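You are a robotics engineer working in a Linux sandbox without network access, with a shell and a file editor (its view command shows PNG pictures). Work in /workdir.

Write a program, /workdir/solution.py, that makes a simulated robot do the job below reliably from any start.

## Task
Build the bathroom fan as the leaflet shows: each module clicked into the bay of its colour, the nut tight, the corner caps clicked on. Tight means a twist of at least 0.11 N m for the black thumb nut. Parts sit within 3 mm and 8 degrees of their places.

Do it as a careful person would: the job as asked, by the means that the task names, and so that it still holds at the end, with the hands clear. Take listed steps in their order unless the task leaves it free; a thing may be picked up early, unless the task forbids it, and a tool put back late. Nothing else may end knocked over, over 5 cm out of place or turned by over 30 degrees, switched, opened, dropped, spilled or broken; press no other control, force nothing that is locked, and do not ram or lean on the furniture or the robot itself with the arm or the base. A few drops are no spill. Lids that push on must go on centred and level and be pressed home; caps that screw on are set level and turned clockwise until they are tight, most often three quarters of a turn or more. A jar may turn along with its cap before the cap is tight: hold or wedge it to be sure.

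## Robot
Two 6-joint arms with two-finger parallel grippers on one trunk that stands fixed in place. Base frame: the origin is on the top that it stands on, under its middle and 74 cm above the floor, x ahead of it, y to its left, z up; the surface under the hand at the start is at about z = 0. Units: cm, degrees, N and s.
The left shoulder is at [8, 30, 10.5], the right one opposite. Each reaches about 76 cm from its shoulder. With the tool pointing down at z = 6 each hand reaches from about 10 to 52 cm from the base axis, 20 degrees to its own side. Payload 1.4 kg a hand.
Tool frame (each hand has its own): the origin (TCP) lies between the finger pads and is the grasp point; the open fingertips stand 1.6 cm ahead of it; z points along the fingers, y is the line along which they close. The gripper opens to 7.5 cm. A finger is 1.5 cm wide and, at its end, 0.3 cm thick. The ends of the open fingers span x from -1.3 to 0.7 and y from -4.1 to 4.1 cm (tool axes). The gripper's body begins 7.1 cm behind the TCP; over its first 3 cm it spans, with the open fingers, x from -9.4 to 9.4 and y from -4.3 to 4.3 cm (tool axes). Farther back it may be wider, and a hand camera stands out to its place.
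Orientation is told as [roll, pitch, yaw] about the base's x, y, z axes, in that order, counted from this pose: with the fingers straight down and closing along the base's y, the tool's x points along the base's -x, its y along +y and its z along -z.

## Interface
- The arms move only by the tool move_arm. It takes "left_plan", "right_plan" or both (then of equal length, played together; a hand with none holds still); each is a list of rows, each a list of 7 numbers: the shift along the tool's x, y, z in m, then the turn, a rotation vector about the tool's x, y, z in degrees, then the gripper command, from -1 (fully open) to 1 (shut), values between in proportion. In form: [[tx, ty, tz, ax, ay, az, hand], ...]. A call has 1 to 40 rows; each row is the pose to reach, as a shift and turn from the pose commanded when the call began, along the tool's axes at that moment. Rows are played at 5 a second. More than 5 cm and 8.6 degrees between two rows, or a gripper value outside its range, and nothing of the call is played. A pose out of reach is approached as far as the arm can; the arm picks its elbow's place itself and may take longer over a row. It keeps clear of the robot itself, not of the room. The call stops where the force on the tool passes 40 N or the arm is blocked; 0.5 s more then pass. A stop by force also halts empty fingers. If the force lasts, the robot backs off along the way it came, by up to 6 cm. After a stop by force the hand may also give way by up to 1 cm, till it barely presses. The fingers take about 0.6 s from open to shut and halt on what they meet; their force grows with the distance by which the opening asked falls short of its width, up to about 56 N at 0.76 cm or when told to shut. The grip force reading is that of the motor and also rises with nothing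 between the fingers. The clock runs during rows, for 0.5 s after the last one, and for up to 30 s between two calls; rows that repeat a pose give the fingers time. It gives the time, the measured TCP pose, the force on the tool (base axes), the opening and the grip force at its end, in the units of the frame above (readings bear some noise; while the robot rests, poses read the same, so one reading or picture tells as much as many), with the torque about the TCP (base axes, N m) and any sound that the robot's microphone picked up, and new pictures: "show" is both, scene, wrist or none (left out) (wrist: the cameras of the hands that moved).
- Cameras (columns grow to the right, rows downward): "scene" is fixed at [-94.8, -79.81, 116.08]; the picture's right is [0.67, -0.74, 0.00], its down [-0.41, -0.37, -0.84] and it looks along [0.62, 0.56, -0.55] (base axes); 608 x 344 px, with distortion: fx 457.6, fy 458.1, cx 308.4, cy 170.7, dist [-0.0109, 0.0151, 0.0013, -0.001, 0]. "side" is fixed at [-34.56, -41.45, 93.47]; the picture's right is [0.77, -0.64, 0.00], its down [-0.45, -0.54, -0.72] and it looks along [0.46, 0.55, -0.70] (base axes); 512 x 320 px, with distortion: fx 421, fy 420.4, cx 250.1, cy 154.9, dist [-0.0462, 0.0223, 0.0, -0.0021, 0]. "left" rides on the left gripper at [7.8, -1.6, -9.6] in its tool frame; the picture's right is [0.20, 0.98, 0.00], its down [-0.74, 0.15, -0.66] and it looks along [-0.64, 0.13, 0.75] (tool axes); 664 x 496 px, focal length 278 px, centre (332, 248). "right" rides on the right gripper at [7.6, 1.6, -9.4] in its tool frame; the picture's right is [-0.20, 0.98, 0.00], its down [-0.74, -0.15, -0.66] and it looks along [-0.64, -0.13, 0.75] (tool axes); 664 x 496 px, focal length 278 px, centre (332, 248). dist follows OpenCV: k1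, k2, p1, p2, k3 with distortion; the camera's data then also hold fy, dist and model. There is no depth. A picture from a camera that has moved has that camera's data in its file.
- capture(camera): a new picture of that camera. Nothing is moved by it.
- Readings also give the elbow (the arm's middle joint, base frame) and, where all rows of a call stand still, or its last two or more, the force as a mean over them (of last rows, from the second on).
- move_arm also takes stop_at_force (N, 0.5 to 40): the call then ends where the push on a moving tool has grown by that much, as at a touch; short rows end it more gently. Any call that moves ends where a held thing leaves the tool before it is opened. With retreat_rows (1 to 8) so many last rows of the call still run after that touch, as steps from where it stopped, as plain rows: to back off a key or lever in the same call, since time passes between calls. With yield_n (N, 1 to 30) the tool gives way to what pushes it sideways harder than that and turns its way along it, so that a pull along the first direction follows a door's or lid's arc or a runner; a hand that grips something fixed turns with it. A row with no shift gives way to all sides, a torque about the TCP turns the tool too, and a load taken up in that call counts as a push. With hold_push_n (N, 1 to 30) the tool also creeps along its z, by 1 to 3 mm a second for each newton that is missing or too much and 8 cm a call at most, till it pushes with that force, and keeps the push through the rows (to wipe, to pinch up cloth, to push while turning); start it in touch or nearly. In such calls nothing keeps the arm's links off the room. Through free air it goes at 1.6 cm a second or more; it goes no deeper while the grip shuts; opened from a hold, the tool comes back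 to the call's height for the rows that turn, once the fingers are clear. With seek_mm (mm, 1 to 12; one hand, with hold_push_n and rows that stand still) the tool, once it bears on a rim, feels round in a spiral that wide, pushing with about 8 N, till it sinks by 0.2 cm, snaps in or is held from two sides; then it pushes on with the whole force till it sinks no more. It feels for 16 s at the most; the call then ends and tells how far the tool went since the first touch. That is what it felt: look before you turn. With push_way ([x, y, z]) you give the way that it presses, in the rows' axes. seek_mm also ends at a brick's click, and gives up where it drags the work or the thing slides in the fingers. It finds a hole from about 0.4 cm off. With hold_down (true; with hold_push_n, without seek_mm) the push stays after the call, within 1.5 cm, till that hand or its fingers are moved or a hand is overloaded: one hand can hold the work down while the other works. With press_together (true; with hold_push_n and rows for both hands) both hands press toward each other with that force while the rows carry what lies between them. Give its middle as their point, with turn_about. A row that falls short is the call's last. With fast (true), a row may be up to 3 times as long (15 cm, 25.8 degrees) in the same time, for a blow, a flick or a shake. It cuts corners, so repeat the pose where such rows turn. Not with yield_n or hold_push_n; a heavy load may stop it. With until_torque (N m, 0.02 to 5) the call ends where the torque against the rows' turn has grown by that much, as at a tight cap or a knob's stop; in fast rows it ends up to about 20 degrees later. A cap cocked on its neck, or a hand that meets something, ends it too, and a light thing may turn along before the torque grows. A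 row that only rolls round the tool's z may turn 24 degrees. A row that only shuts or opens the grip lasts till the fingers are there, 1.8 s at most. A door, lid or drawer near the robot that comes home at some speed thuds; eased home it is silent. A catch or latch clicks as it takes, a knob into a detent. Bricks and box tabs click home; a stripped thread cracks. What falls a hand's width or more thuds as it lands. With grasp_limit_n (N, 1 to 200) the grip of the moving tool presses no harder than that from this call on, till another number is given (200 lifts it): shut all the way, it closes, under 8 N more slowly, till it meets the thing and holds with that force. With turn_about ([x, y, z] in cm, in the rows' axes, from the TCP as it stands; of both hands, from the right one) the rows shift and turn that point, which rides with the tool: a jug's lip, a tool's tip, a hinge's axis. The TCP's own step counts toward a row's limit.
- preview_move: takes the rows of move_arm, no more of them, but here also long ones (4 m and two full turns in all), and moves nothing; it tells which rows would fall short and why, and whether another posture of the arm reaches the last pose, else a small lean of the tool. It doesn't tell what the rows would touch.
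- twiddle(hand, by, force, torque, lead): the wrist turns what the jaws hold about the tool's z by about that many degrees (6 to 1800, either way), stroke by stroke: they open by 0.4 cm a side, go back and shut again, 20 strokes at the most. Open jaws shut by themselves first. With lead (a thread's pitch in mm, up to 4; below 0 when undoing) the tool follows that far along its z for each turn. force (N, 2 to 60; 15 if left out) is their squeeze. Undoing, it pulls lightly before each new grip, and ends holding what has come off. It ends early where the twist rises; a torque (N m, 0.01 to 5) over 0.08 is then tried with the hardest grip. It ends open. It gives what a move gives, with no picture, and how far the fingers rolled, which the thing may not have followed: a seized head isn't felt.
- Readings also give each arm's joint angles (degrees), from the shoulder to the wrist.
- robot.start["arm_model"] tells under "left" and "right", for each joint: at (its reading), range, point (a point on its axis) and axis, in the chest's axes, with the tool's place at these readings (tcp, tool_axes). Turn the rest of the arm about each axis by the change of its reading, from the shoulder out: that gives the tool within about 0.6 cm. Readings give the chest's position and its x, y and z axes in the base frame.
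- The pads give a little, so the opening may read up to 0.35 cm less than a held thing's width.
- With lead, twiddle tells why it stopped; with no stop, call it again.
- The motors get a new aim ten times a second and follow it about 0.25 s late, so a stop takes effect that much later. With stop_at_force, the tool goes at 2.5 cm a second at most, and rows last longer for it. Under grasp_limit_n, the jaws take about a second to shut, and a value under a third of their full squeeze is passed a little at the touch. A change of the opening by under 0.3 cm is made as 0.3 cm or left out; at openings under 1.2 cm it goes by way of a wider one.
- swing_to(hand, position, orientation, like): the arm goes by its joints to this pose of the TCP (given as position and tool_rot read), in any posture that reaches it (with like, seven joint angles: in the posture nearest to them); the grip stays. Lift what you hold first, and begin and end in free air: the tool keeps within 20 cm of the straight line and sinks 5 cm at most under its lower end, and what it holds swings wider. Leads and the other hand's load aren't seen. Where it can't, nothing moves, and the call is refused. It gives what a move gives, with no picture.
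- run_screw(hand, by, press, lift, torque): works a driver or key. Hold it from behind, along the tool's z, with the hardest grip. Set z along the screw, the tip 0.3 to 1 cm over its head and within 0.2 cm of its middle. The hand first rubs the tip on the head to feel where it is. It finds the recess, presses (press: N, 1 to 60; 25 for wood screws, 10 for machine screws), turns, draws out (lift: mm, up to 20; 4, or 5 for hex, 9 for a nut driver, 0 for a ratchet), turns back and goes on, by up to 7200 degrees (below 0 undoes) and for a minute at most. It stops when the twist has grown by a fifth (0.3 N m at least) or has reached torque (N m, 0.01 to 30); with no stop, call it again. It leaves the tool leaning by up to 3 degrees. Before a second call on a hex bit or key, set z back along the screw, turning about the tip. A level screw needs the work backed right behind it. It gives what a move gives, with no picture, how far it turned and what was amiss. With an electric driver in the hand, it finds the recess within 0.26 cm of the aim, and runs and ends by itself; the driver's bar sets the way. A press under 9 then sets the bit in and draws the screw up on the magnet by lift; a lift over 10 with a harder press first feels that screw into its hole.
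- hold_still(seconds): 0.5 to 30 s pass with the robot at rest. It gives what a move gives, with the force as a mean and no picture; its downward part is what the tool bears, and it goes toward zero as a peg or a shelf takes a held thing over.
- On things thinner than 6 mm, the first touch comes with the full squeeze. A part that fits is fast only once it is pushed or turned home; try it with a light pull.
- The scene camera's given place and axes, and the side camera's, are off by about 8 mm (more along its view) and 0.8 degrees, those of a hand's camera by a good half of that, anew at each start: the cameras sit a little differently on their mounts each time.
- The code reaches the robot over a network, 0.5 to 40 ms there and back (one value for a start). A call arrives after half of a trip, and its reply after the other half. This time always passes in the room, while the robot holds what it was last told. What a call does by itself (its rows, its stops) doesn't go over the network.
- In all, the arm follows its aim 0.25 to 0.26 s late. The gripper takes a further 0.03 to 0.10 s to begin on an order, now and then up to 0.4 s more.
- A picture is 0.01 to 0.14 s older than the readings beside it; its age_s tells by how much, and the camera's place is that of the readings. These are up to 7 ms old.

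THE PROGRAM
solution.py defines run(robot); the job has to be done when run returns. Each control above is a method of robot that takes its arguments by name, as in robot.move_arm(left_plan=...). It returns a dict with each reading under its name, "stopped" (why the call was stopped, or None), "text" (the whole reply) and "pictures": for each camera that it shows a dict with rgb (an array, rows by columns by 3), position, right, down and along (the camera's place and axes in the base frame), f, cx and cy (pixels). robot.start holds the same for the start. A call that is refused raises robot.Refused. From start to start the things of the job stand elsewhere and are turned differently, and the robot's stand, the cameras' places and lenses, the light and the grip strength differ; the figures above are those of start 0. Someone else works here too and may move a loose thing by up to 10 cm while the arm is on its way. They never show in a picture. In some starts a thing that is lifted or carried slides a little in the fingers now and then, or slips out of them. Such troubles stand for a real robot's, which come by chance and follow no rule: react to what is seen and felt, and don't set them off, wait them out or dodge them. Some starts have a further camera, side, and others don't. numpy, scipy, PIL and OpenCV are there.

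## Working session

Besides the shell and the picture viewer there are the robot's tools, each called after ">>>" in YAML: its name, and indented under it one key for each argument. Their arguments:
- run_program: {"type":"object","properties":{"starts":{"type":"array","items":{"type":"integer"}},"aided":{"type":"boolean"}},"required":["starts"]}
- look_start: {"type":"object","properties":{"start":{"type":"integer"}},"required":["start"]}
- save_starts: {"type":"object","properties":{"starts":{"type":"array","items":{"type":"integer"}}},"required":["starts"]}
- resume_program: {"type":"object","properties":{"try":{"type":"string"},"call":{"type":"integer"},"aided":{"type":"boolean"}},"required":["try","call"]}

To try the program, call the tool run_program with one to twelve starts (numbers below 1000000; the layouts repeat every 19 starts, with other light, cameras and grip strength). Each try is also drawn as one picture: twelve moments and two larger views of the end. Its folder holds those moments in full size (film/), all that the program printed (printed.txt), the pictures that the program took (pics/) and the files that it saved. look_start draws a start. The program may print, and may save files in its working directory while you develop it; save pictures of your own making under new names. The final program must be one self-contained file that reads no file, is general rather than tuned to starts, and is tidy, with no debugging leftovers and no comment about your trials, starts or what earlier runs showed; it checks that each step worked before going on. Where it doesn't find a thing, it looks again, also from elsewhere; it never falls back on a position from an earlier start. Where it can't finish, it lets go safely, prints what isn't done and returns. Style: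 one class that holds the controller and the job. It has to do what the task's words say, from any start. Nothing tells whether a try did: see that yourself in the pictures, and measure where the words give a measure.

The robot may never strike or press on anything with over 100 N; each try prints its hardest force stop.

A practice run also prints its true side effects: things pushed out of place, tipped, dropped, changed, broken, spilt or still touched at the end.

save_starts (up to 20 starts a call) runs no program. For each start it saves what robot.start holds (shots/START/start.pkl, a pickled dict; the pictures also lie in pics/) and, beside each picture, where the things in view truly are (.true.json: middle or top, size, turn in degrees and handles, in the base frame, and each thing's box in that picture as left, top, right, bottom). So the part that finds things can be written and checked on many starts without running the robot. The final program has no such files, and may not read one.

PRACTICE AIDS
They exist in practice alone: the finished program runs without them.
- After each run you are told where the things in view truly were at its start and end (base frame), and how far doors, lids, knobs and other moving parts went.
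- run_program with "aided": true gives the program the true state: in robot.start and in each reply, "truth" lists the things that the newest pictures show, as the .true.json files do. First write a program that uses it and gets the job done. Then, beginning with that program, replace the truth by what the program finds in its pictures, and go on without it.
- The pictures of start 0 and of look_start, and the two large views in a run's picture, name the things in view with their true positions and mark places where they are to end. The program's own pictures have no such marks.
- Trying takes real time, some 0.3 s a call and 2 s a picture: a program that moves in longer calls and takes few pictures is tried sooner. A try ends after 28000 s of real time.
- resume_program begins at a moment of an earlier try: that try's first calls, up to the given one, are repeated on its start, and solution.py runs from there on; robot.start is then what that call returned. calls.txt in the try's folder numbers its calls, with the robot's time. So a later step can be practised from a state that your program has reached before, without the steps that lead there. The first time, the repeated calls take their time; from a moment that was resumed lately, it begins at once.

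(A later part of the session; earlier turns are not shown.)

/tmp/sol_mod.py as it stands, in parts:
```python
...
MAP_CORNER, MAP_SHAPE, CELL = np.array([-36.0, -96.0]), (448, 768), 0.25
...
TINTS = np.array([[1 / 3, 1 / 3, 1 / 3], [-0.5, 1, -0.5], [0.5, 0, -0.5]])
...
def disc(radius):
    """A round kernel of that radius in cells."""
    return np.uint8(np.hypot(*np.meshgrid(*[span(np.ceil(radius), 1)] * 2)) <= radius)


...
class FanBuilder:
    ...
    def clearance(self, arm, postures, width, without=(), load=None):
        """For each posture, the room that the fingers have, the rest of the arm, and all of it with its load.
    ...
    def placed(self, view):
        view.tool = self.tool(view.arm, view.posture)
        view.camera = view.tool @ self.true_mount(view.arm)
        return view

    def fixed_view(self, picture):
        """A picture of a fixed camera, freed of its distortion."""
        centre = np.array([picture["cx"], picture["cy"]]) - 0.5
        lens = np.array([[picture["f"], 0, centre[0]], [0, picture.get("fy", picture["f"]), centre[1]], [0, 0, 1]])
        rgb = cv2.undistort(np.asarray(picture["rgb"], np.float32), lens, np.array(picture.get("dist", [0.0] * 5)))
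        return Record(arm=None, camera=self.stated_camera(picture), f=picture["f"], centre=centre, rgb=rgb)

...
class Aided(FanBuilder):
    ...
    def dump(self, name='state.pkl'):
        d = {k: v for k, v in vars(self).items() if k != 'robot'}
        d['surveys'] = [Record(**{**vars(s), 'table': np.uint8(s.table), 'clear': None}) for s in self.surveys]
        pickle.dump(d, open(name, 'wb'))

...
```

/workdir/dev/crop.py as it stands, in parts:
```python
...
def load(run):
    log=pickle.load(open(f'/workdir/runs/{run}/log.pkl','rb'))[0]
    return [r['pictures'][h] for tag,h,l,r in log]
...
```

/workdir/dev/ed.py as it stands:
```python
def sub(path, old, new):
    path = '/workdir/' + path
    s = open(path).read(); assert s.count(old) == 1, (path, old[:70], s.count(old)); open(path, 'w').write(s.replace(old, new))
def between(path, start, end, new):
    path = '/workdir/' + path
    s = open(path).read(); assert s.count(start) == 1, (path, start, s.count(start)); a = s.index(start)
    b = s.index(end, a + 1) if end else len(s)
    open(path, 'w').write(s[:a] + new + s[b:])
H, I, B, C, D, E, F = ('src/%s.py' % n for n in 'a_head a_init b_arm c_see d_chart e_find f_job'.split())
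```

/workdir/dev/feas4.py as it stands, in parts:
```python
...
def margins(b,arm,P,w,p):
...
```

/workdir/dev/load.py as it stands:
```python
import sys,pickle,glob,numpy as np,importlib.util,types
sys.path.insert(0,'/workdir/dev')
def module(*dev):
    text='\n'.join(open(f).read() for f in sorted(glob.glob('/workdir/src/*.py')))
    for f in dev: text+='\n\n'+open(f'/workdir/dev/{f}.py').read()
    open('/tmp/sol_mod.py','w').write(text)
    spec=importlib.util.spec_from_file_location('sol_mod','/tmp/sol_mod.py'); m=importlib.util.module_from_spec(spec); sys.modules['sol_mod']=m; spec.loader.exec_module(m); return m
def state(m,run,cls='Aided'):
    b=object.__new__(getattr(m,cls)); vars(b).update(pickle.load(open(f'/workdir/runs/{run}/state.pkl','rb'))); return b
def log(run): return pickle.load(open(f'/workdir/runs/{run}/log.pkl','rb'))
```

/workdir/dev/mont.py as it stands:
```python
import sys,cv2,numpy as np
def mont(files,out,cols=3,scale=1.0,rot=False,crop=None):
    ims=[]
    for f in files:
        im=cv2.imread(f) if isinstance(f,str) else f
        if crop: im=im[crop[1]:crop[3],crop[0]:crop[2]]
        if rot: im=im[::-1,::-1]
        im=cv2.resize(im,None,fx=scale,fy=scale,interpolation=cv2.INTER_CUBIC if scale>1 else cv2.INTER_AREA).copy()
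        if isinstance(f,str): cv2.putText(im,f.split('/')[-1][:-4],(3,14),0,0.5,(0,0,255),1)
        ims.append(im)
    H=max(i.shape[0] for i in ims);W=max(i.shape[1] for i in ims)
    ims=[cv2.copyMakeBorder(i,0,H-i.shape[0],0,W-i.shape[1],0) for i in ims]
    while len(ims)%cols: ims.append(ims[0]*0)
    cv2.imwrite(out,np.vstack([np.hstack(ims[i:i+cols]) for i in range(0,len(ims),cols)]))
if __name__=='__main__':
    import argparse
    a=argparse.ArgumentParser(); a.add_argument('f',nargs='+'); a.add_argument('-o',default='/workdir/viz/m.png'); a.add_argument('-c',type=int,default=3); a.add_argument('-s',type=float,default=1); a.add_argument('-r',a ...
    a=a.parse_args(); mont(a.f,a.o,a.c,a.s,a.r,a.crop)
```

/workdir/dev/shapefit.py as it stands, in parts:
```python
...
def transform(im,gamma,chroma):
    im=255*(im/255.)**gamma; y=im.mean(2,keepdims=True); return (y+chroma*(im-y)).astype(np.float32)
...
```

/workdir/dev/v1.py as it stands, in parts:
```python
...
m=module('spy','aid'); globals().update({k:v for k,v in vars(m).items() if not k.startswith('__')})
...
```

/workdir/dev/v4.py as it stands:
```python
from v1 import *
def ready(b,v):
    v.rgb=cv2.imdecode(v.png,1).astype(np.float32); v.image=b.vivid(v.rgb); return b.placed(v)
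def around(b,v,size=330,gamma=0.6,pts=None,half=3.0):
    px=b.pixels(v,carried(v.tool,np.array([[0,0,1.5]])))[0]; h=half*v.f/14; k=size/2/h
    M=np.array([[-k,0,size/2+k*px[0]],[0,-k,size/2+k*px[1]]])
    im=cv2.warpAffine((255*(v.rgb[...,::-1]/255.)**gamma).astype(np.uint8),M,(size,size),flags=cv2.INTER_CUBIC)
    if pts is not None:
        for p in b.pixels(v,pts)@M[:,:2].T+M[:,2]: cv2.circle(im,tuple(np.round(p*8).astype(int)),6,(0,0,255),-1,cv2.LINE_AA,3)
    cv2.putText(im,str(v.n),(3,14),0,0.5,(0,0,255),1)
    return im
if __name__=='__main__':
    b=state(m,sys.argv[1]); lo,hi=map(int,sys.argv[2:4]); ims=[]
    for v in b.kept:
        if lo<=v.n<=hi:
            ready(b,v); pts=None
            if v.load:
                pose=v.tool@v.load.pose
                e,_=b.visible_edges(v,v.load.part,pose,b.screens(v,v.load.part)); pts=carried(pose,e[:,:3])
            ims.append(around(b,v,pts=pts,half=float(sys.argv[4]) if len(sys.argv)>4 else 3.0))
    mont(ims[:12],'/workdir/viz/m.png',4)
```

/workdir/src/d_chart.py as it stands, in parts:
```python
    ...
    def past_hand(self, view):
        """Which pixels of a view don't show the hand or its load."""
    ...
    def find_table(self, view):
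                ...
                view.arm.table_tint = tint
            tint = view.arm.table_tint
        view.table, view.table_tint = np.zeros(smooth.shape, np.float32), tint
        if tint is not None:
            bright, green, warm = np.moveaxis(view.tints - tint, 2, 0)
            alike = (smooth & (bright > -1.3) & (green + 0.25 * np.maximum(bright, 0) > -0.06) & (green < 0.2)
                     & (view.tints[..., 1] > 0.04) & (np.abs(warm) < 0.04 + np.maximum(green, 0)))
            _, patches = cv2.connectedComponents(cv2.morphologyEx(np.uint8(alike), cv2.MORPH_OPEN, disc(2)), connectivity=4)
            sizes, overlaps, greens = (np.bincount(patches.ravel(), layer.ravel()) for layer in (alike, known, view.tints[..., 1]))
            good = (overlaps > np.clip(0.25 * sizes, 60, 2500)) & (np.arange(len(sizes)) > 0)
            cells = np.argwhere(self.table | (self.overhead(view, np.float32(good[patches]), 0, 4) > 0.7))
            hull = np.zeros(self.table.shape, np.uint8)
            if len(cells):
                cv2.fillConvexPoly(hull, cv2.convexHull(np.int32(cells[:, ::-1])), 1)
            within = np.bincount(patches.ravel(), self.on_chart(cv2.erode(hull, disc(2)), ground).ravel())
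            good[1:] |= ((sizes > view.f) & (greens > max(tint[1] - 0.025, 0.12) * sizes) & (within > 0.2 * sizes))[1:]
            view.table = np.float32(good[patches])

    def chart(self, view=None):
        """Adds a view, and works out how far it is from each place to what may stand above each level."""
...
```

```bash
cd /workdir/dev; cat st6.py; echo ------; cat v13.py; echo -----; cat v12.py; ls; ls ../runs | tail -30
```

```text
"""st6.py RUNS.. : replays the charting with the current code; wary room at each survey posture; chart pictures"""
from v4 import *
import io,contextlib,os,json
from PIL import Image
ims=[]
for d in sorted(sum((glob.glob(f'/workdir/runs/{a}') for a in sys.argv[1:]),[])):
    run=os.path.basename(d); b=state(m,run); log=pickle.load(open(d+'/log.pkl','rb'))
    old=b.table.copy(); S=b.surveys; kept={v.n:v for v in b.kept if v.survey}
    b.kept=None
    for p in b.parts: p.pose,p.fitted=None,False
    b.surveys=[s for s in S if s.arm is None or s.n==0]; b.chart(); W=[]
    for s in S:
        if s.arm is None or s.n==0 or s.n not in kept: continue
        W.append(b.clearance(s.arm,s.posture[None],7.5).wary[0])
        v=ready(b,Record(**vars(kept[s.n]))); b.chart(v)
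    print(run,'area',old.sum(),b.table.sum(),'wary<1.5:',[(k,round(float(w),1)) for k,w in enumerate(W) if w<1.4])
    t=np.dstack([b.table*255,b.table*255,old*255]).astype(np.uint8)[::-1,::-1]; t=cv2.resize(t,None,fx=1.6,fy=1.6,interpolation=0); cv2.putText(t,run[4:],(3,14),0,0.5,(0,255,0)); ims.append(t)
mont(ims,'/workdir/viz/m.png',4)
------
"""v13.py RUN n,n,.. : table masks (recomputed with the current code, replaying the surveys) and the chart"""
from v4 import *
import io,contextlib
run=sys.argv[1]; ns=list(map(int,sys.argv[2].split(',')))
b=state(m,run); ims=[]
def tile(rgb,mask,text):
    im=np.clip(rgb[...,::-1],0,255).astype(np.uint8).copy(); im[mask>0.5,2]=np.minimum(im[mask>0.5,2].astype(int)+90,255)
    im=cv2.resize(im,(464,346)); cv2.putText(im,text,(5,20),0,0.7,(0,0,255),2); return im
log=pickle.load(open(f'/workdir/runs/{run}/log.pkl','rb'))
fixed=[s for s in b.surveys if s.arm is None]
for s in fixed[:2]:
    ims.append(tile(np.zeros(s.table.shape+(3,))+80,s.table,'fixed'))
kept={v.n:v for v in b.kept if v.survey}
for s in b.surveys:
    if s.arm is not None and s.n in ns and s.n in kept:
        ims.append(tile(cv2.imdecode(kept[s.n].png,1).astype(np.float32),s.table,str(s.n)))
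ch=np.uint8(sum((mg>0)*60 for mg in b.margins)); ch=cv2.resize(ch[::-1,::-1],None,fx=2.4,fy=2.4,interpolation=0)
t=np.zeros((346,464,3),np.uint8); t[:ch.shape[0],:ch.shape[1]]=ch[...,None]
for a in b.arms:
    p=(np.array(CHART.shape[:2])-1-(a.base[:2,3]-MAP_CORNER))*2.4; cv2.circle(t,(int(p[1]),int(p[0])),5,(0,0,255),-1)
ims.append(t)
mont(ims,'/workdir/viz/m.png',3)
-----
"""v12.py RUN KIND x,y,yaw n,n,n : overlays the true pose (red) and the fit (green)"""
from v4 import *
run,kind=sys.argv[1:3]; x,y,yaw=map(float,sys.argv[3].split(',')); ns=list(map(int,sys.argv[4].split(',')))
b=state(m,run); ims=[]
print(b.housing.pose[:3,3],heading(b.housing.pose))
for arm in b.arms: print(arm.name,b.estimate[arm.unknowns].round(2))
for v in b.kept:
    if v.n in ns:
        ns.remove(v.n)
        v=Record(**vars(v)); v.rgb=cv2.imdecode(v.png,1).astype(np.float32); v.image=b.vivid(v.rgb)
        part=Record(kind=kind,pose=shift(x,y)@turn('z',yaw),fitted=False)
        fit=b.match(v,part,part.pose,np.diag([.5,.5,.5,.5,.5,8])**2)
        print(v.n,fit.quality,twist_between(part.pose,fit.pose).round(2))
        c=b.pixels(v,part.pose[None,:3,3]+[0,0,1])[0]; h=4*v.f/np.linalg.norm(part.pose[:3,3]-v.camera[:3,3]); k=200/h
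        im=cv2.warpAffine(np.clip(v.image[...,::-1],0,255).astype(np.uint8),np.array([[-k,0,200+k*c[0]],[0,-k,200+k*c[1]]]),(400,400),flags=cv2.INTER_CUBIC)
        for pose,col in ((part.pose,(0,0,255)),(fit.pose,(0,255,0))):
            e,_=b.visible_edges(v,part,pose,b.screens(v,part))
            for p in b.pixels(v,carried(pose,e[:,:3])): cv2.circle(im,tuple((200+k*(c-p)).round().astype(int)),1,col,-1)
        ims.append(im)
mont(ims,'/workdir/viz/m.png',3)
aid.py
base.py
bias.py
build.py
cal0.py
chk.pkl
chk3.py
chk4.py
crop.py
ds.py
dsl.py
ed.py
ex10.py
ex11.py
ex12.py
ex13.py
ex14.py
ex15.py
ex16.py
ex17.py
ex18.py
ex19.py
ex2.py
ex3.py
ex4.py
ex5.py
ex6.py
ex7.py
ex8.py
ex9.py
feas.py
feas2.py
feas2_lib.py
feas3.py
feas4.py
feas5.py
feas6.py
feas7.py
feas8.py
fit_cal.py
fit_fing.py
fit_fing2.py
fit_housing.py
fit_parts.py
fit_parts2.py
fitchk.py
fitchk2.py
geo.py
go.sh
hous.pkl
jig.py
job.py
kin.py
last.sh
lay.py
load.py
main.py
mk14.py
mk15.py
mk17.py
mont.py
pic.py
prep.py
rd.py
res.py
resume.py
seg.py
shapefit.py
show.sh
spy.py
st1.py
st2.py
st3.py
st4.py
st5.py
st6.py
sum.py
t1.py
v1.py
v10.py
v11.py
v12.py
v13.py
v2.py
v3.py
v4.py
v5.py
v6.py
v7.py
v8.py
v9.py
035_start102
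035_start103
035_start104
035_start105
035_start106
035_start107
035_start108
035_start109
035_start110
035_start111
035_start113
036_start106
037_start101
037_start104
037_start106
037_start107
037_start108
037_start113
038_start114
038_start115
038_start116
038_start117
038_start118
038_start119
038_start120
038_start121
038_start122
038_start123
038_start124
038_start125
```

```bash
cd /workdir/dev; cat v4.py | head -60; cat > v14.py <<'EOF'
"""v14.py RUN [first last] : replays the charting with the current code and shows each view's table mask"""
from v4 import *
run=sys.argv[1]; lo,hi=(int(sys.argv[2]),int(sys.argv[3])) if len(sys.argv)>2 else (0,99)
b=state(m,run); S=b.surveys; kept={v.n:v for v in b.kept if v.survey}; b.kept=None
for p in b.parts: p.pose,p.fitted=None,False
b.surveys=[s for s in S if s.arm is None or s.n==0]; b.chart(); ims=[]
def chartim():
    t=np.zeros((240,320,3),np.uint8); ch=cv2.resize(np.uint8(b.table*255)[::-1,::-1],None,fx=1.6,fy=1.6,interpolation=0); t[:ch.shape[0],:ch.shape[1]]=ch[...,None]; return t
ims.append(chartim()); k=0
for s in S:
    if s.arm is None or s.n==0 or s.n not in kept: continue
    before=b.table.copy()
    v=ready(b,Record(**vars(kept[s.n]))); b.chart(v)
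    new=np.argwhere(b.table&~before)+MAP_CORNER
    print(k,s.n,s.arm.name,len(new),'y',new[:,1].min(initial=99),new[:,1].max(initial=-99),'x',new[:,0].min(initial=99),new[:,0].max(initial=-99),None if v.table_tint is None else v.table_tint.round(3))
    if lo<=k<=hi:
        im=np.clip(v.rgb[...,::-1],0,255).astype(np.uint8).copy(); im[v.table>0.5,2]=np.minimum(im[v.table>0.5,2].astype(int)+90,255)
        im=cv2.resize(im,(320,240)); cv2.putText(im,f'{k}:{s.n}',(5,20),0,0.7,(0,0,255),2); ims.append(im)
    k+=1
ims.append(chartim())
mont(ims,'/workdir/viz/m.png',5)
EOF
python3 v14.py 038_start125
```

```text
from v1 import *
def ready(b,v):
    v.rgb=cv2.imdecode(v.png,1).astype(np.float32); v.image=b.vivid(v.rgb); return b.placed(v)
def around(b,v,size=330,gamma=0.6,pts=None,half=3.0):
    px=b.pixels(v,carried(v.tool,np.array([[0,0,1.5]])))[0]; h=half*v.f/14; k=size/2/h
    M=np.array([[-k,0,size/2+k*px[0]],[0,-k,size/2+k*px[1]]])
    im=cv2.warpAffine((255*(v.rgb[...,::-1]/255.)**gamma).astype(np.uint8),M,(size,size),flags=cv2.INTER_CUBIC)
    if pts is not None:
        for p in b.pixels(v,pts)@M[:,:2].T+M[:,2]: cv2.circle(im,tuple(np.round(p*8).astype(int)),6,(0,0,255),-1,cv2.LINE_AA,3)
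    cv2.putText(im,str(v.n),(3,14),0,0.5,(0,0,255),1)
    return im
if __name__=='__main__':
    b=state(m,sys.argv[1]); lo,hi=map(int,sys.argv[2:4]); ims=[]
    for v in b.kept:
        if lo<=v.n<=hi:
            ready(b,v); pts=None
            if v.load:
                pose=v.tool@v.load.pose
                e,_=b.visible_edges(v,v.load.part,pose,b.screens(v,v.load.part)); pts=carried(pose,e[:,:3])
            ims.append(around(b,v,pts=pts,half=float(sys.argv[4]) if len(sys.argv)>4 else 3.0))
    mont(ims[:12],'/workdir/viz/m.png',4)
0 10 left 450 y -55.0 37.0 x 25.0 75.0 [ 4.95  0.14 -0.  ]
1 13 left 532 y -59.0 9.0 x -26.0 69.0 [ 4.65  0.18 -0.01]
2 15 left 599 y -45.0 10.0 x -19.0 75.0 [ 4.78  0.17 -0.01]
3 17 left 411 y -79.0 37.0 x 33.0 75.0 [ 4.85  0.17 -0.01]
4 19 left 207 y 5.0 37.0 x -14.0 49.0 [ 4.83  0.15 -0.  ]
5 21 left 79 y -3.0 37.0 x -9.0 69.0 [ 4.89  0.15 -0.  ]
6 23 left 140 y -15.0 37.0 x 13.0 72.0 [ 4.89  0.15 -0.  ]
7 27 right 69 y -55.0 12.0 x 9.0 75.0 [ 4.94  0.19 -0.03]
8 31 left 8 y 14.0 37.0 x 29.0 72.0 [ 5.05  0.12 -0.  ]
9 54 left 85 y 14.0 21.0 x 35.0 56.0 [ 5.    0.14 -0.  ]
10 56 left 22 y -3.0 14.0 x 46.0 56.0 [ 4.98  0.14 -0.  ]
11 407 right 60 y -8.0 36.0 x -28.0 35.0 [ 5.11  0.15 -0.03]
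12 409 right 8 y 5.0 36.0 x 0.0 26.0 [ 5.16  0.13 -0.03]
13 412 right 17 y -54.0 13.0 x 31.0 75.0 [ 5.    0.19 -0.03]
14 414 right 2 y 2.0 13.0 x 24.0 29.0 [ 5.16  0.14 -0.03]
15 416 right 113 y -43.0 9.0 x -20.0 71.0 [ 4.99  0.18 -0.03]
16 418 right 67 y -43.0 -3.0 x -21.0 70.0 [ 4.94  0.19 -0.03]
17 447 right 37 y -13.0 35.0 x -2.0 68.0 [ 5.    0.17 -0.03]
18 449 right 1 y -11.0 -11.0 x 70.0 70.0 [ 4.9   0.17 -0.03]
19 451 right 8 y -15.0 -6.0 x 26.0 67.0 [ 4.93  0.16 -0.03]
20 453 right 448 y -82.0 -41.0 x 19.0 66.0 [ 4.94  0.18 -0.03]
21 455 right 12 y -12.0 36.0 x 10.0 69.0 [ 5.03  0.16 -0.03]
22 457 right 10 y 2.0 37.0 x 15.0 28.0 [ 5.08  0.16 -0.03]
23 459 right 69 y -28.0 37.0 x -16.0 10.0 [ 5.01  0.18 -0.03]
24 461 right 1 y 20.0 20.0 x 3.0 3.0 [ 5.    0.17 -0.03]
25 464 right 1004 y -92.0 -33.0 x -5.0 75.0 [ 4.95  0.19 -0.04]
26 468 right 129 y -93.0 -53.0 x 54.0 75.0 [ 4.95  0.14 -0.04]
27 470 right 1 y -1.0 -1.0 x 49.0 49.0 [ 5.2   0.14 -0.03]
28 474 right 76 y -20.0 37.0 x -29.0 5.0 [ 5.03  0.15 -0.03]
29 476 right 5 y -6.0 37.0 x -1.0 15.0 [ 5.24  0.13 -0.03]
30 478 right 4 y -44.0 -29.0 x 10.0 57.0 [ 5.01  0.18 -0.03]
31 480 right 5 y -12.0 -7.0 x 30.0 40.0 [ 4.95  0.19 -0.02]
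32 494 right 199 y -83.0 -9.0 x 11.0 31.0 [ 4.95  0.19 -0.04]
33 496 right 88 y -54.0 -6.0 x 14.0 44.0 [ 4.85  0.19 -0.04]
34 498 right 110 y -72.0 -44.0 x 33.0 69.0 [ 4.87  0.19 -0.04]
35 500 right 51 y -75.0 -30.0 x 10.0 40.0 [ 4.98  0.18 -0.03]
36 514 right 72 y -88.0 -10.0 x 10.0 33.0 [ 4.98  0.18 -0.04]
37 582 right 81 y -83.0 -11.0 x 12.0 41.0 [ 4.84  0.19 -0.04]
38 584 right 71 y -58.0 -44.0 x 5.0 46.0 [ 4.93  0.19 -0.04]
39 598 right 204 y -79.0 -46.0 x 3.0 46.0 [ 4.97  0.19 -0.04]
40 612 right 64 y -86.0 -38.0 x 0.0 43.0 [ 4.97  0.2  -0.04]
41 626 right 8 y -46.0 -46.0 x 15.0 44.0 [ 4.97  0.18 -0.04]
42 640 right 438 y -86.0 -44.0 x -15.0 41.0 [ 4.89  0.19 -0.04]
43 654 right 7 y -46.0 -46.0 x 25.0 46.0 [ 4.92  0.15 -0.04]
```

View /workdir/viz/m.png

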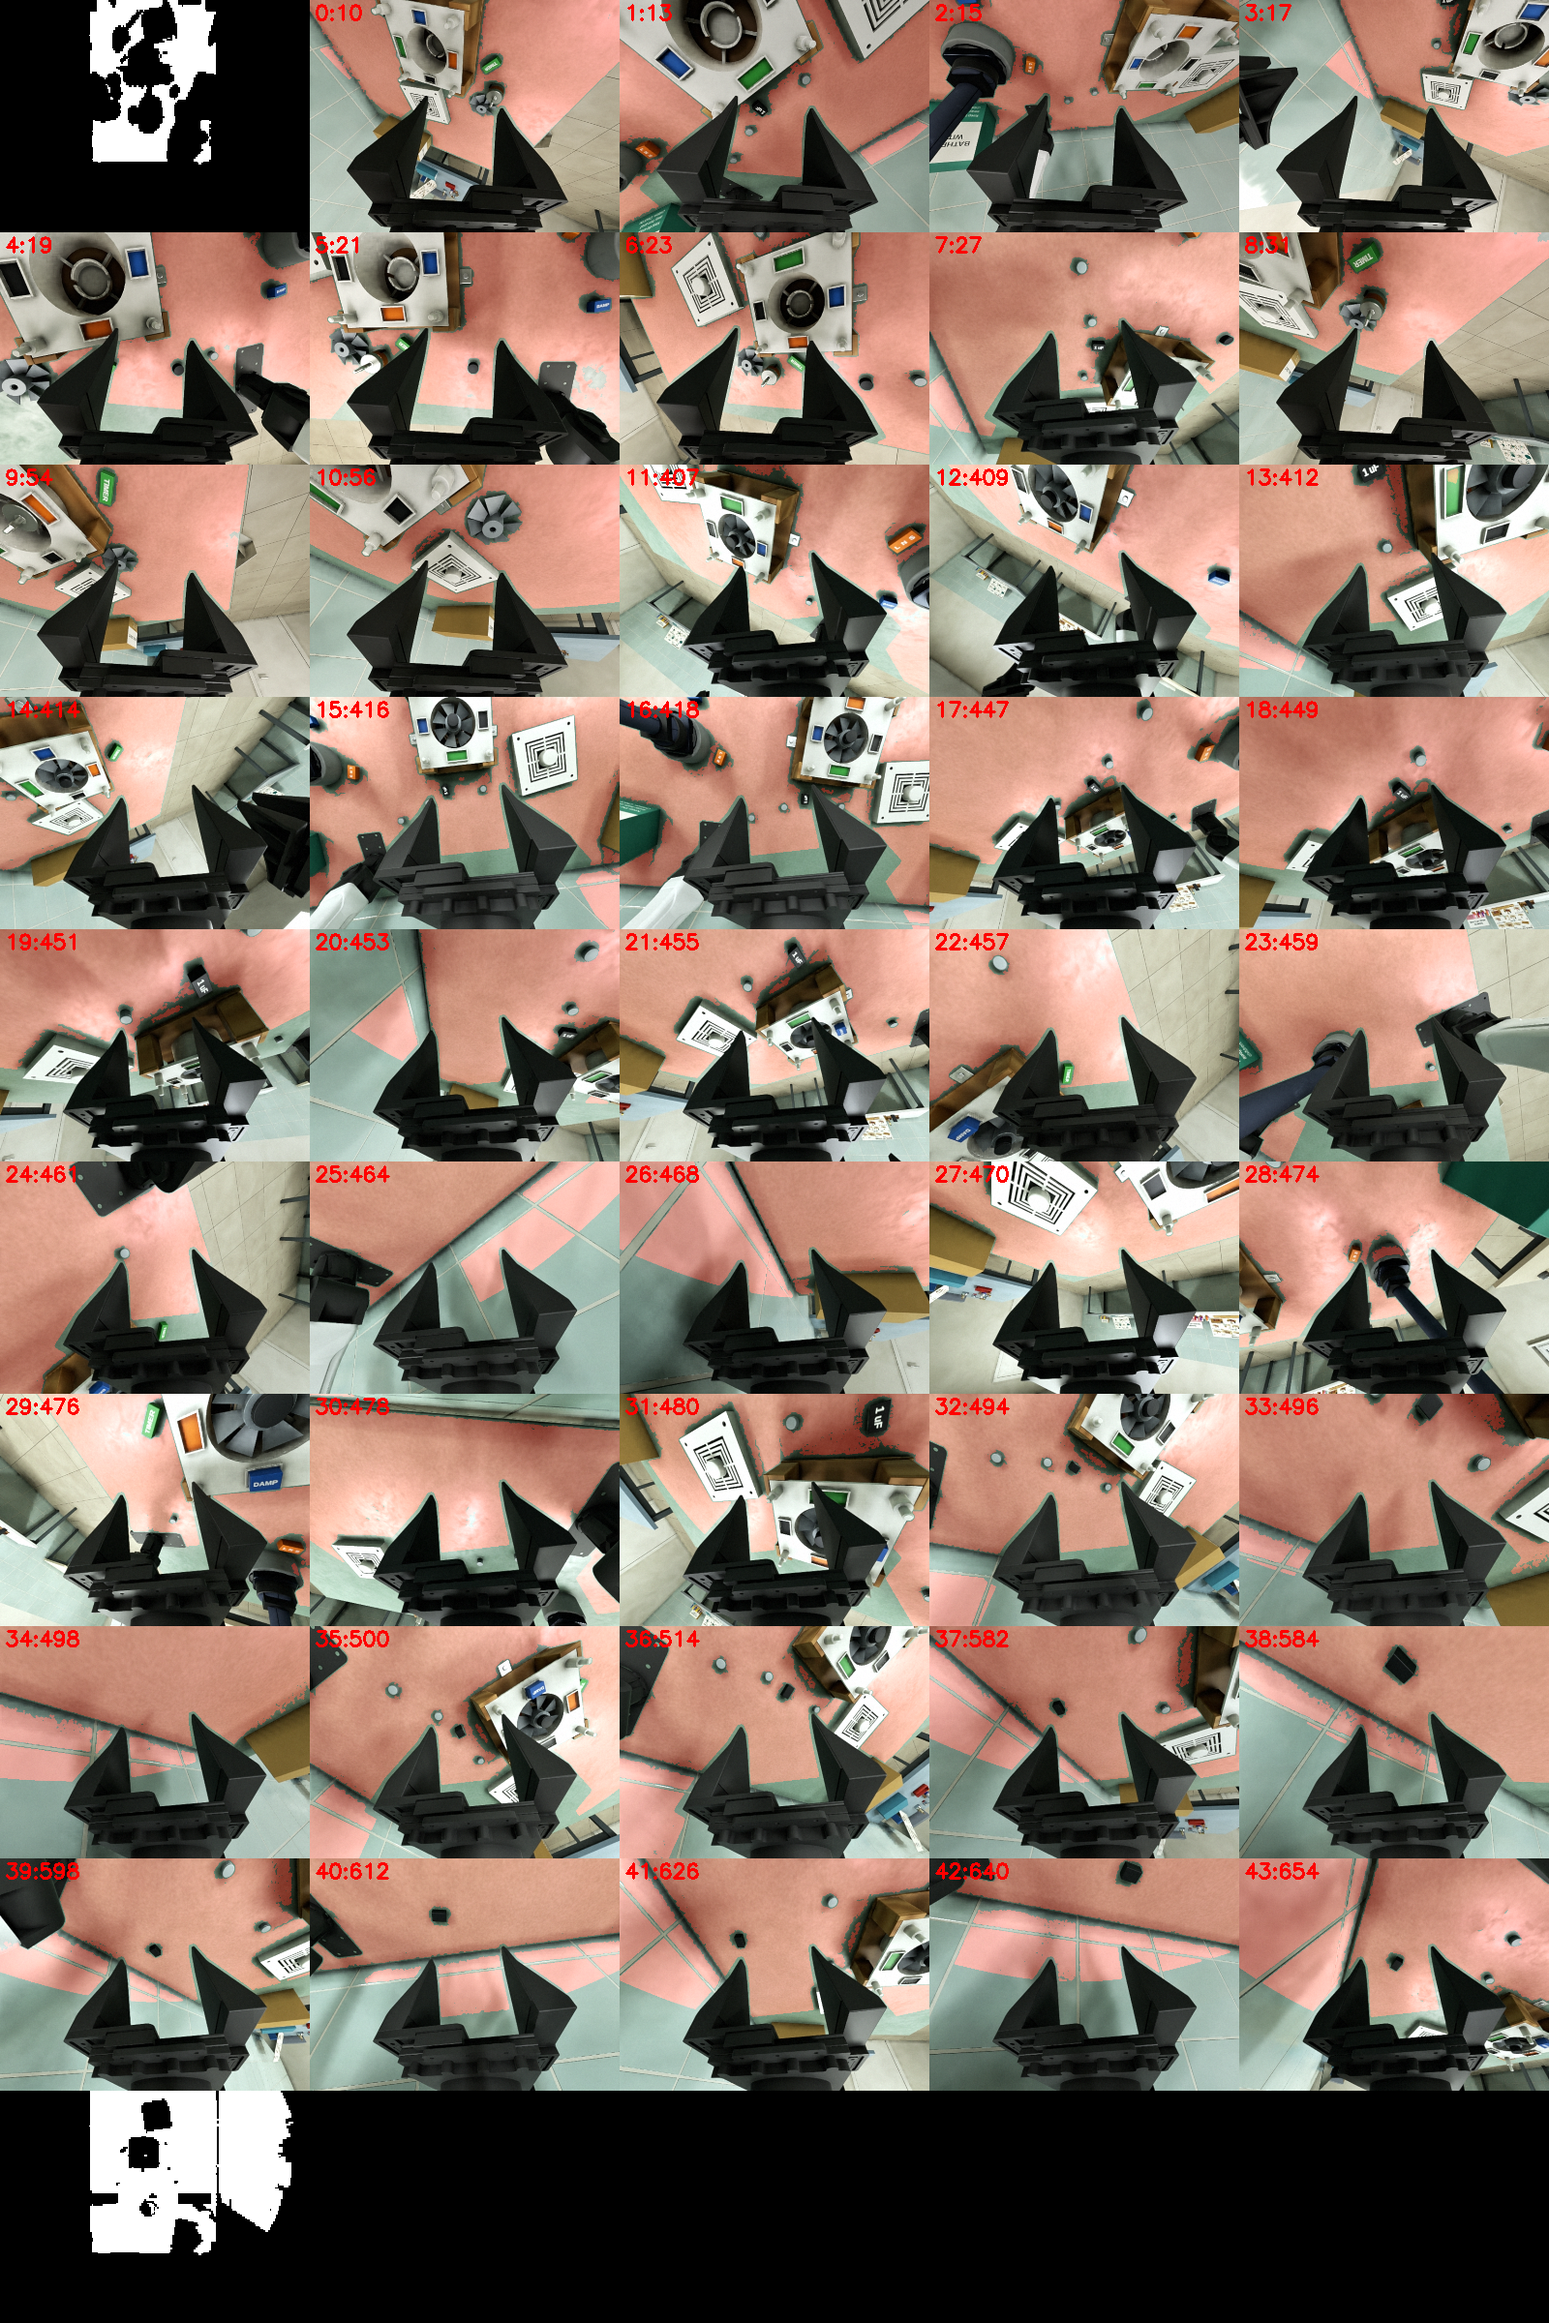

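```bash
cd /workdir/dev; cat > st7.py <<'EOF'
"""st7.py RUNS.. : colour statistics of smooth patches, on the table and beyond its right edge"""
from v4 import *
import os
out=[]
for d in sorted(sum((glob.glob(f'/workdir/runs/{a}') for a in sys.argv[1:]),[])):
    run=os.path.basename(d); b=state(m,run); S=b.surveys; kept={v.n:v for v in b.kept if v.survey}; b.kept=None
    for p in b.parts: p.pose,p.fitted=None,False
    b.surveys=[s for s in S if s.arm is None]; b.chart()
    cells=np.argwhere(b.table)+MAP_CORNER; hullpts=cells
    n,lab=cv2.connectedComponents(np.uint8(b.table)); 
    rect=cv2.minAreaRect(np.float32(cells)); print(run,np.round(rect[0]),np.round(rect[1]),round(rect[2],1),cells.min(0),cells.max(0))
    ymin=np.percentile(cells[:,1],0.5); ymax=np.percentile(cells[:,1],99.5)
    for s in S:
        if s.arm is None or s.n not in kept or s.table_tint is None: continue
        view=ready(b,Record(**vars(kept[s.n])))
        view.tints = cv2.transform(np.log(cv2.GaussianBlur(view.rgb, (0, 0), 1.0) + 6), TINTS)
        view.clear = b.past_hand(view)
        slopes = np.dstack([cv2.Sobel(view.tints, -1, k, 1 - k, scale=1 / 8) * np.float32([1, 2, 3]) for k in (0, 1)])
        rows, columns = np.indices(view.clear.shape)
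        rays = np.dstack([columns - view.centre[0], rows - view.centre[1], 0 * rows + view.f]) @ view.camera[:3, :3].T
        rays /= np.linalg.norm(rays, axis=2, keepdims=True)
        ground = view.camera[:3, 3] - rays * view.camera[2, 3] / np.minimum(rays[..., 2:], -0.35)
        smooth = view.clear & (np.linalg.norm(slopes, axis=2) < 0.045) & (rays[..., 2] < -0.35)
        tint=s.table_tint
        bright, green, warm = np.moveaxis(view.tints - tint, 2, 0)
        alike = (smooth & (bright > -1.3) & (green + 0.25 * np.maximum(bright, 0) > -0.06) & (green < 0.2)
                     & (view.tints[..., 1] > 0.04) & (np.abs(warm) < 0.04 + np.maximum(green, 0)))
        _, patches = cv2.connectedComponents(cv2.morphologyEx(np.uint8(alike), cv2.MORPH_OPEN, disc(2)), connectivity=4)
        sz=np.bincount(patches.ravel())
        for k in np.where(sz>150)[0][1:]:
            P=patches==k; g=ground[P]
            out.append((run,s.n,sz[k],*(view.tints[P].mean(0)-tint),*tint,np.mean(g[:,1]<ymin-2),np.mean((g[:,1]>ymin)&(g[:,1]<ymax)),*np.median(g[:,:2],0),s.table[P].mean()))
pickle.dump(out,open('/tmp/st7.pkl','wb'))
EOF
time python3 st7.py '038*' '037*'
```

```text
037_start101 [33. 20.] [135.  78.] 90.0 [ -6. -47.] [72. 88.]
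037_start104 [ 20. -25.] [112. 111.] 90.0 [-36. -81.] [75. 31.]
037_start106 [24. -3.] [ 78. 103.] 90.0 [-28. -42.] [75. 36.]
037_start107 [33. 20.] [138.  78.] 90.0 [ -6. -49.] [72. 89.]
037_start108 [32. 12.] [ 79. 150.] 2.6 [ -8. -61.] [75. 86.]
037_start113 [35. 25.] [130.  80.] 90.0 [ -5. -40.] [75. 90.]
038_start114 [33. 20.] [135.  76.] 90.0 [ -5. -48.] [71. 87.]
038_start115 [30. 19.] [ 77. 121.] 1.5 [ -9. -40.] [70. 79.]
038_start116 [34. 21.] [144.  82.] 90.0 [ -7. -51.] [75. 93.]
038_start117 [33. 15.] [ 79. 159.] 0.0 [ -6. -64.] [73. 95.]
038_start118 [35. 19.] [152.  80.] 90.0 [ -5. -57.] [75. 95.]
038_start119 [25. -2.] [ 77. 100.] 90.0 [-25. -41.] [75. 36.]
038_start120 [34. 17.] [ 79. 141.] 1.4 [ -6. -52.] [75. 87.]
038_start121 [31. 13.] [ 77. 154.] 4.5 [ -7. -61.] [75. 88.]
038_start122 [35. 26.] [130.  80.] 90.0 [ -5. -39.] [75. 91.]
038_start123 [ 25. -37.] [ 77. 109.] 45.7 [-36. -75.] [75. 16.]
038_start124 [32. 23.] [ 77. 123.] -0.0 [ -6. -38.] [71. 85.]
038_start125 [22. -2.] [ 76. 105.] 90.0 [-30. -40.] [75. 36.]
real	0m50.097s
user	0m47.103s
sys	0m1.606s
```

```bash
cd /workdir/dev; cat > /tmp/p.py <<'EOF'
import pickle,numpy as np,cv2
o=pickle.load(open('/tmp/st7.pkl','rb'))
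o=[r for r in o if r[0][-3:] not in('104','123')]
A=np.array([r[2:] for r in o],float)
sz,db,dg,dw,tb,tg,tw,fw,ft,gx,gy,acc=A.T
wall=(gy<-46); tab=(gy>-36)&(gy<30)&(gx>0)&(gx<65)
def plot(x,y,xr,yr,name):
    im=np.full((500,520,3),255,np.uint8)
    for sel,col in ((tab,(0,160,0)),(wall,(0,0,255))):
        for a,b,s in zip(x[sel],y[sel],sz[sel]):
            cv2.circle(im,(int((a-xr[0])/(xr[1]-xr[0])*520),int(500-(b-yr[0])/(yr[1]-yr[0])*500)),int(1+np.log10(s/150)*1.5),col,1)
    for t in np.linspace(*xr,7): cv2.putText(im,f'{t:.2f}',(int((t-xr[0])/(xr[1]-xr[0])*520)-15,495),0,0.4,(0,0,0))
    for t in np.linspace(*yr,7): cv2.putText(im,f'{t:.2f}',(2,int(500-(t-yr[0])/(yr[1]-yr[0])*500)+4),0,0.4,(0,0,0))
    cv2.putText(im,name,(150,15),0,0.5,(0,0,0)); return im
cv2.imwrite('/workdir/viz/m.png',np.hstack([plot(db,dg,(-1.2,0.6),(-0.15,0.15),'bright, green'),plot(db,dw,(-1.2,0.6),(-0.09,0.09),'bright, warm'),plot(dg,dw,(-0.15,0.15),(-0.09,0.09),'green, warm')]))
print(wall.sum(),tab.sum())
EOF
python3 /tmp/p.py
```

```text
166 542
```

View /workdir/viz/m.png

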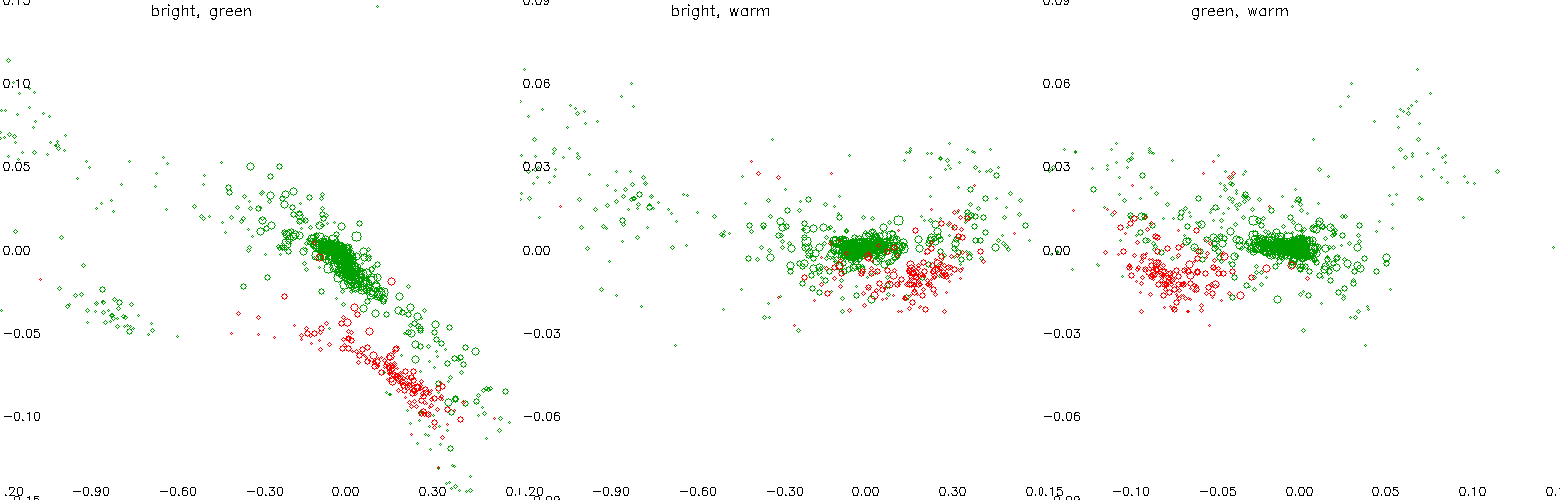

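```bash
cd /workdir/dev; ls ../runs/038_start125/pics | head -12; cat ../runs/038_start125/pics/000_scene.json | head -c 700; echo; cat v1.py | head -40; sed -n 1,60p spy.py
```

```text
000_left.json
000_left.png
000_right.json
000_right.png
000_scene.json
000_scene.png
000_side.json
000_side.png
008_scene.json
008_scene.png
009_side.json
009_side.png
{"position": [-109.7, -13.64, 133.95], "right": [0.0582, -0.9983, 0.0], "down": [-0.6602, -0.0385, -0.7501], "along": [0.7488, 0.0437, -0.6614], "f": 457.6, "cx": 308.4, "cy": 170.7, "fy": 458.1, "dist": [-0.0109, 0.0151, 0.0013, -0.001, 0], "model": "radial", "age_s": 0.047}
from load import *
m=module('spy','aid'); globals().update({k:v for k,v in vars(m).items() if not k.startswith('__')})
from mont import mont
def crop(b,v,pose,kind,size=300,gamma=0.7,pts=None,pad=6):
    c=np.vstack([block_corners(k) for k in BLOCKS[kind]])
    px=b.pixels(v,carried(pose,c)); mid=(px.min(0)+px.max(0))/2; h=(px.max(0)-px.min(0)).max()/2+pad; k=size/2/h
    M=np.array([[-k,0,size/2+k*mid[0]],[0,-k,size/2+k*mid[1]]])
    im=cv2.warpAffine((255*(v.rgb[...,::-1]/255.)**gamma).astype(np.uint8),M,(size,size),flags=cv2.INTER_CUBIC)
    if pts is not None:
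        for p in b.pixels(v,carried(pose,pts))@M[:,:2].T+M[:,2]: cv2.circle(im,tuple(np.round(p*8).astype(int)),6,(0,0,255),-1,cv2.LINE_AA,3)
    return im
def ready(b,v):
    v.rgb=(v.rgb if hasattr(v,'rgb') else v.image).astype(np.float32); v.image=b.vivid(v.rgb); return b.placed(v)
def views(run,kinds):
    b=state(m,run)
    for v in b.kept:
        if v.tag is not None and v.tag.kind in kinds:
            yield b,ready(b,v)
if __name__=='__main__':
    ims=[]
    for run in ('013_start0','013_start2'):
        ims+=[crop(b,v,v.tag.pose,v.tag.kind) for b,v in views(run,sys.argv[2:])][::int(sys.argv[1])]
    mont(ims,'/workdir/viz/m.png',4)
import pickle, time, traceback
np.set_printoptions(precision=2, suppress=True, linewidth=220)
NAMES = {'fan motor': 'motor', 'grey impeller': 'impeller', 'fan grille': 'grille', 'green timer module': 'green',
         'orange terminal block': 'orange', 'black capacitor': 'black', 'blue damp sensor': 'blue',
         'black thumb nut': 'nut', 'grey corner cap': 'cap', 'fan housing': 'housing'}


class Spy:
    def __init__(self, robot):
        self.robot, self.start, self.Refused, self.n = robot, robot.start, robot.Refused, 0
        self.log = [('start', {}, self.strip(robot.start))]
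        self.truth, self.clock = robot.start.get('truth'), 0
        self.housing0 = (self.true('housing') or [None])[0]

    @staticmethod
    def strip(reply):
        out = dict(reply)
        out['pictures'] = {k: {a: b for a, b in p.items() if a != 'rgb'} for k, p in (reply.get('pictures') or {}).items()}
        return out

    def __getattr__(self, name):
        def call(**kw):
            self.n += 1
            try:
                reply = getattr(self.robot, name)(**kw)
            except self.Refused as e:
                self.log.append((name, kw, str(e)))
                print('  #%d REFUSED %s %s' % (self.n, name, str(e)[:200]))
                raise
            self.log.append((name, kw, self.strip(reply)))
            self.clock = reply.get('clock', self.clock)
            if reply.get('truth'):
                self.truth = reply['truth']
                self.housing0 = self.housing0 or (self.true('housing') or [None])[0]
            extra = [l for l in reply['text'].splitlines() if not l.startswith(('clock', 'left_', 'right_', 'chest', 'picture', 'head pan', 'stops so far', 'left joints allow', 'right joints allow'))]
            if name not in ('capture', 'preview_move') and any(l.strip() for l in extra) and self.chatty(extra):
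                print('  #%d %s: %s' % (self.n, name, ' | '.join(extra)[:400]))
            return reply
        return call

    def chatty(self, extra):
        return True

    def save(self):
        pickle.dump(self.log, open('log.pkl', 'wb'))

    def true(self, kind):
        return [t for t in self.truth or [] if NAMES.get(t['name']) == kind]
```

```bash
cd /workdir/dev; cat > st8.py <<'EOF'
"""st8.py RUNS.. : replays all charting (fixed cameras too) with the current code; chart pictures"""
from v4 import *
import os,json
from PIL import Image
from multiprocessing import Pool
def pic(f):
    p=json.load(open(f[:-4]+'.json')); p['rgb']=np.array(Image.open(f).convert('RGB')); return p
def one(d):
    run=os.path.basename(d); b=state(m,run)
    old=b.table.copy(); S=b.surveys; kept={v.n:v for v in b.kept if v.survey}; b.kept=None
    for p in b.parts: p.pose,p.fitted=None,False
    hp,b.housing.pose=b.housing.pose,None
    b.surveys=[]; b.table=b.table&False
    for a in b.arms: a.table_tint=None
    fixed=sorted(glob.glob(d+'/pics/*_scene.png')+glob.glob(d+'/pics/*_side.png'))
    for f in fixed:
        if '/000_' in f: b.chart(b.fixed_view(pic(f)))
    for a in b.arms:
        p=pic(d+f'/pics/000_{a.name}.png'); rgb=np.float32(p['rgb'])
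        b.chart(b.placed(Record(arm=a,posture=a.home,width=7.5,load=None,f=p['f'],centre=np.array([p['cx'],p['cy']])-0.5,rgb=rgb,image=None,n=0)))
    for f in fixed:
        if '/000_' not in f: b.chart(b.fixed_view(pic(f)))
    first=b.table.copy(); W=[]
    for s in S:
        if s.arm is None or s.n==0 or s.n not in kept: continue
        W.append(b.clearance(s.arm,s.posture[None],7.5).wary[0]); b.housing.pose=hp
        v=ready(b,Record(**vars(kept[s.n]))); b.chart(v)
    print(run,'area',old.sum(),first.sum(),b.table.sum(),'wary<1.5:',[(k,round(float(w),1)) for k,w in enumerate(W) if w<1.4],flush=True)
    t=np.dstack([b.table*160+first*95,b.table*160+first*95,np.where(b.table,160+first*95,old*255)]).astype(np.uint8)
    t[~b.table&~old&(b.margins[2]>0)]=(110,40,0)
    t=cv2.resize(t[::-1,::-1],None,fx=1.6,fy=1.6,interpolation=0); cv2.putText(t,run[4:],(3,14),0,0.5,(0,255,0)); return t
if __name__=='__main__':
    cv2.setNumThreads(1)
    with Pool(2) as P: ims=P.map(one,sorted(sum((glob.glob(f'/workdir/runs/{a}') for a in sys.argv[1:]),[])),1)
    mont(ims,'/workdir/viz/m.png',5)
EOF
python3 - <<'EOF'
from ed import *
sub(D,'''            sizes, overlaps, greens = (np.bincount(patches.ravel(), layer.ravel()) for layer in (alike, known, view.tints[..., 1]))
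            good = (overlaps > np.clip(0.25 * sizes, 60, 2500)) & (np.arange(len(sizes)) > 0)
''','''            sizes, overlaps, greens, pallors = (np.bincount(patches.ravel(), layer.ravel())
                                                for layer in (alike, known, view.tints[..., 1], -green - 0.17 * bright))
            likely = (pallors < 0.025 * sizes) & (np.arange(len(sizes)) > 0)
            good = likely & (overlaps > np.clip(0.25 * sizes, 60, 2500))
''')
sub(D,'''            good[1:] |= ((sizes > view.f) & (greens > max(tint[1] - 0.025, 0.12) * sizes) & (within > 0.2 * sizes))[1:]
''','''            good |= likely & (sizes > view.f) & (greens > max(tint[1] - 0.025, 0.12) * sizes) & (within > 0.2 * sizes)
''')
EOF
time OMP_NUM_THREADS=1 OPENBLAS_NUM_THREADS=1 python3 st8.py '038*' '037*' '035_start10[235]' 035_start109 '035_start11[01]' 2>&1 | grep -v '^ *\[' | cut -c1-200
```

```text
035_start102 area 6514 4070 6444 wary<1.5: [(0, -4.2), (7, -1.2), (12, -5.5)]
035_start103 area 7000 4665 6940 wary<1.5: [(0, -4.0), (2, -2.6), (12, -0.6), (13, 0.9), (14, 0.7)]
035_start109 area 6821 4673 6749 wary<1.5: [(0, -4.4)]
035_start105 area 7051 5224 7025 wary<1.5: [(0, -3.8)]
035_start111 area 7072 4418 6883 wary<1.5: [(0, -2.9)]
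035_start110 area 7534 5260 7443 wary<1.5: [(0, -3.5), (1, -3.9), (4, 1.4)]
037_start101 area 6759 4278 6768 wary<1.5: [(0, -4.6)]
037_start106 area 6375 107 5480 wary<1.5: [(0, -4.6), (1, -3.8), (2, -11.8), (3, -15.4), (4, -6.4), (5, -4.8), (8, -0.9), (10, -4.7), (13, -10.0)]
037_start104 area 6796 4099 6663 wary<1.5: [(0, -1.9), (6, -0.2)]
037_start107 area 5987 4185 5921 wary<1.5: [(0, -3.8), (2, 1.2)]
037_start108 area 7555 5283 7567 wary<1.5: [(0, -4.7)]
037_start113 area 6834 5001 6813 wary<1.5: [(2, 1.3)]
038_start114 area 6336 2365 5465 wary<1.5: [(0, -5.8), (1, -1.6), (3, -3.2), (4, -2.4), (6, -2.5), (9, -0.9)]
038_start115 area 6902 1446 6642 wary<1.5: [(0, -7.2), (1, -5.8), (4, -0.4), (9, -1.9), (10, -0.3)]
038_start116 area 7225 5442 7207 wary<1.5: [(0, -3.8), (10, -0.5), (11, 1.1)]
038_start117 area 7496 4994 7359 wary<1.5: [(0, -4.2), (1, -5.8), (3, 1.3)]
038_start118 area 7549 4381 7370 wary<1.5: [(0, -4.2), (2, -2.1), (6, 0.4), (7, -0.5), (15, 0.9), (23, 1.2), (26, -0.2)]
038_start119 area 6101 3955 6051 wary<1.5: [(11, 1.2), (20, -0.3)]
038_start120 area 6438 4661 6422 wary<1.5: [(0, -4.6)]
038_start121 area 6685 5044 6605 wary<1.5: [(0, -4.5), (2, -1.7), (7, 0.6), (9, -4.3)]
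038_start122 area 6207 4803 6124 wary<1.5: [(0, -3.9), (4, -1.0), (9, -1.3), (10, 0.0), (11, -0.4), (12, -3.1)]
038_start123 area 5197 2601 5030 wary<1.5: [(0, -2.5), (6, -4.6), (7, -3.0), (8, -5.5)]
038_start124 area 7750 5113 7748 wary<1.5: [(0, -3.8), (19, 1.0)]
038_start125 area 8943 4166 6966 wary<1.5: [(30, -1.4)]
real	1m11.807s
user	2m8.851s
sys	0m4.553s
```

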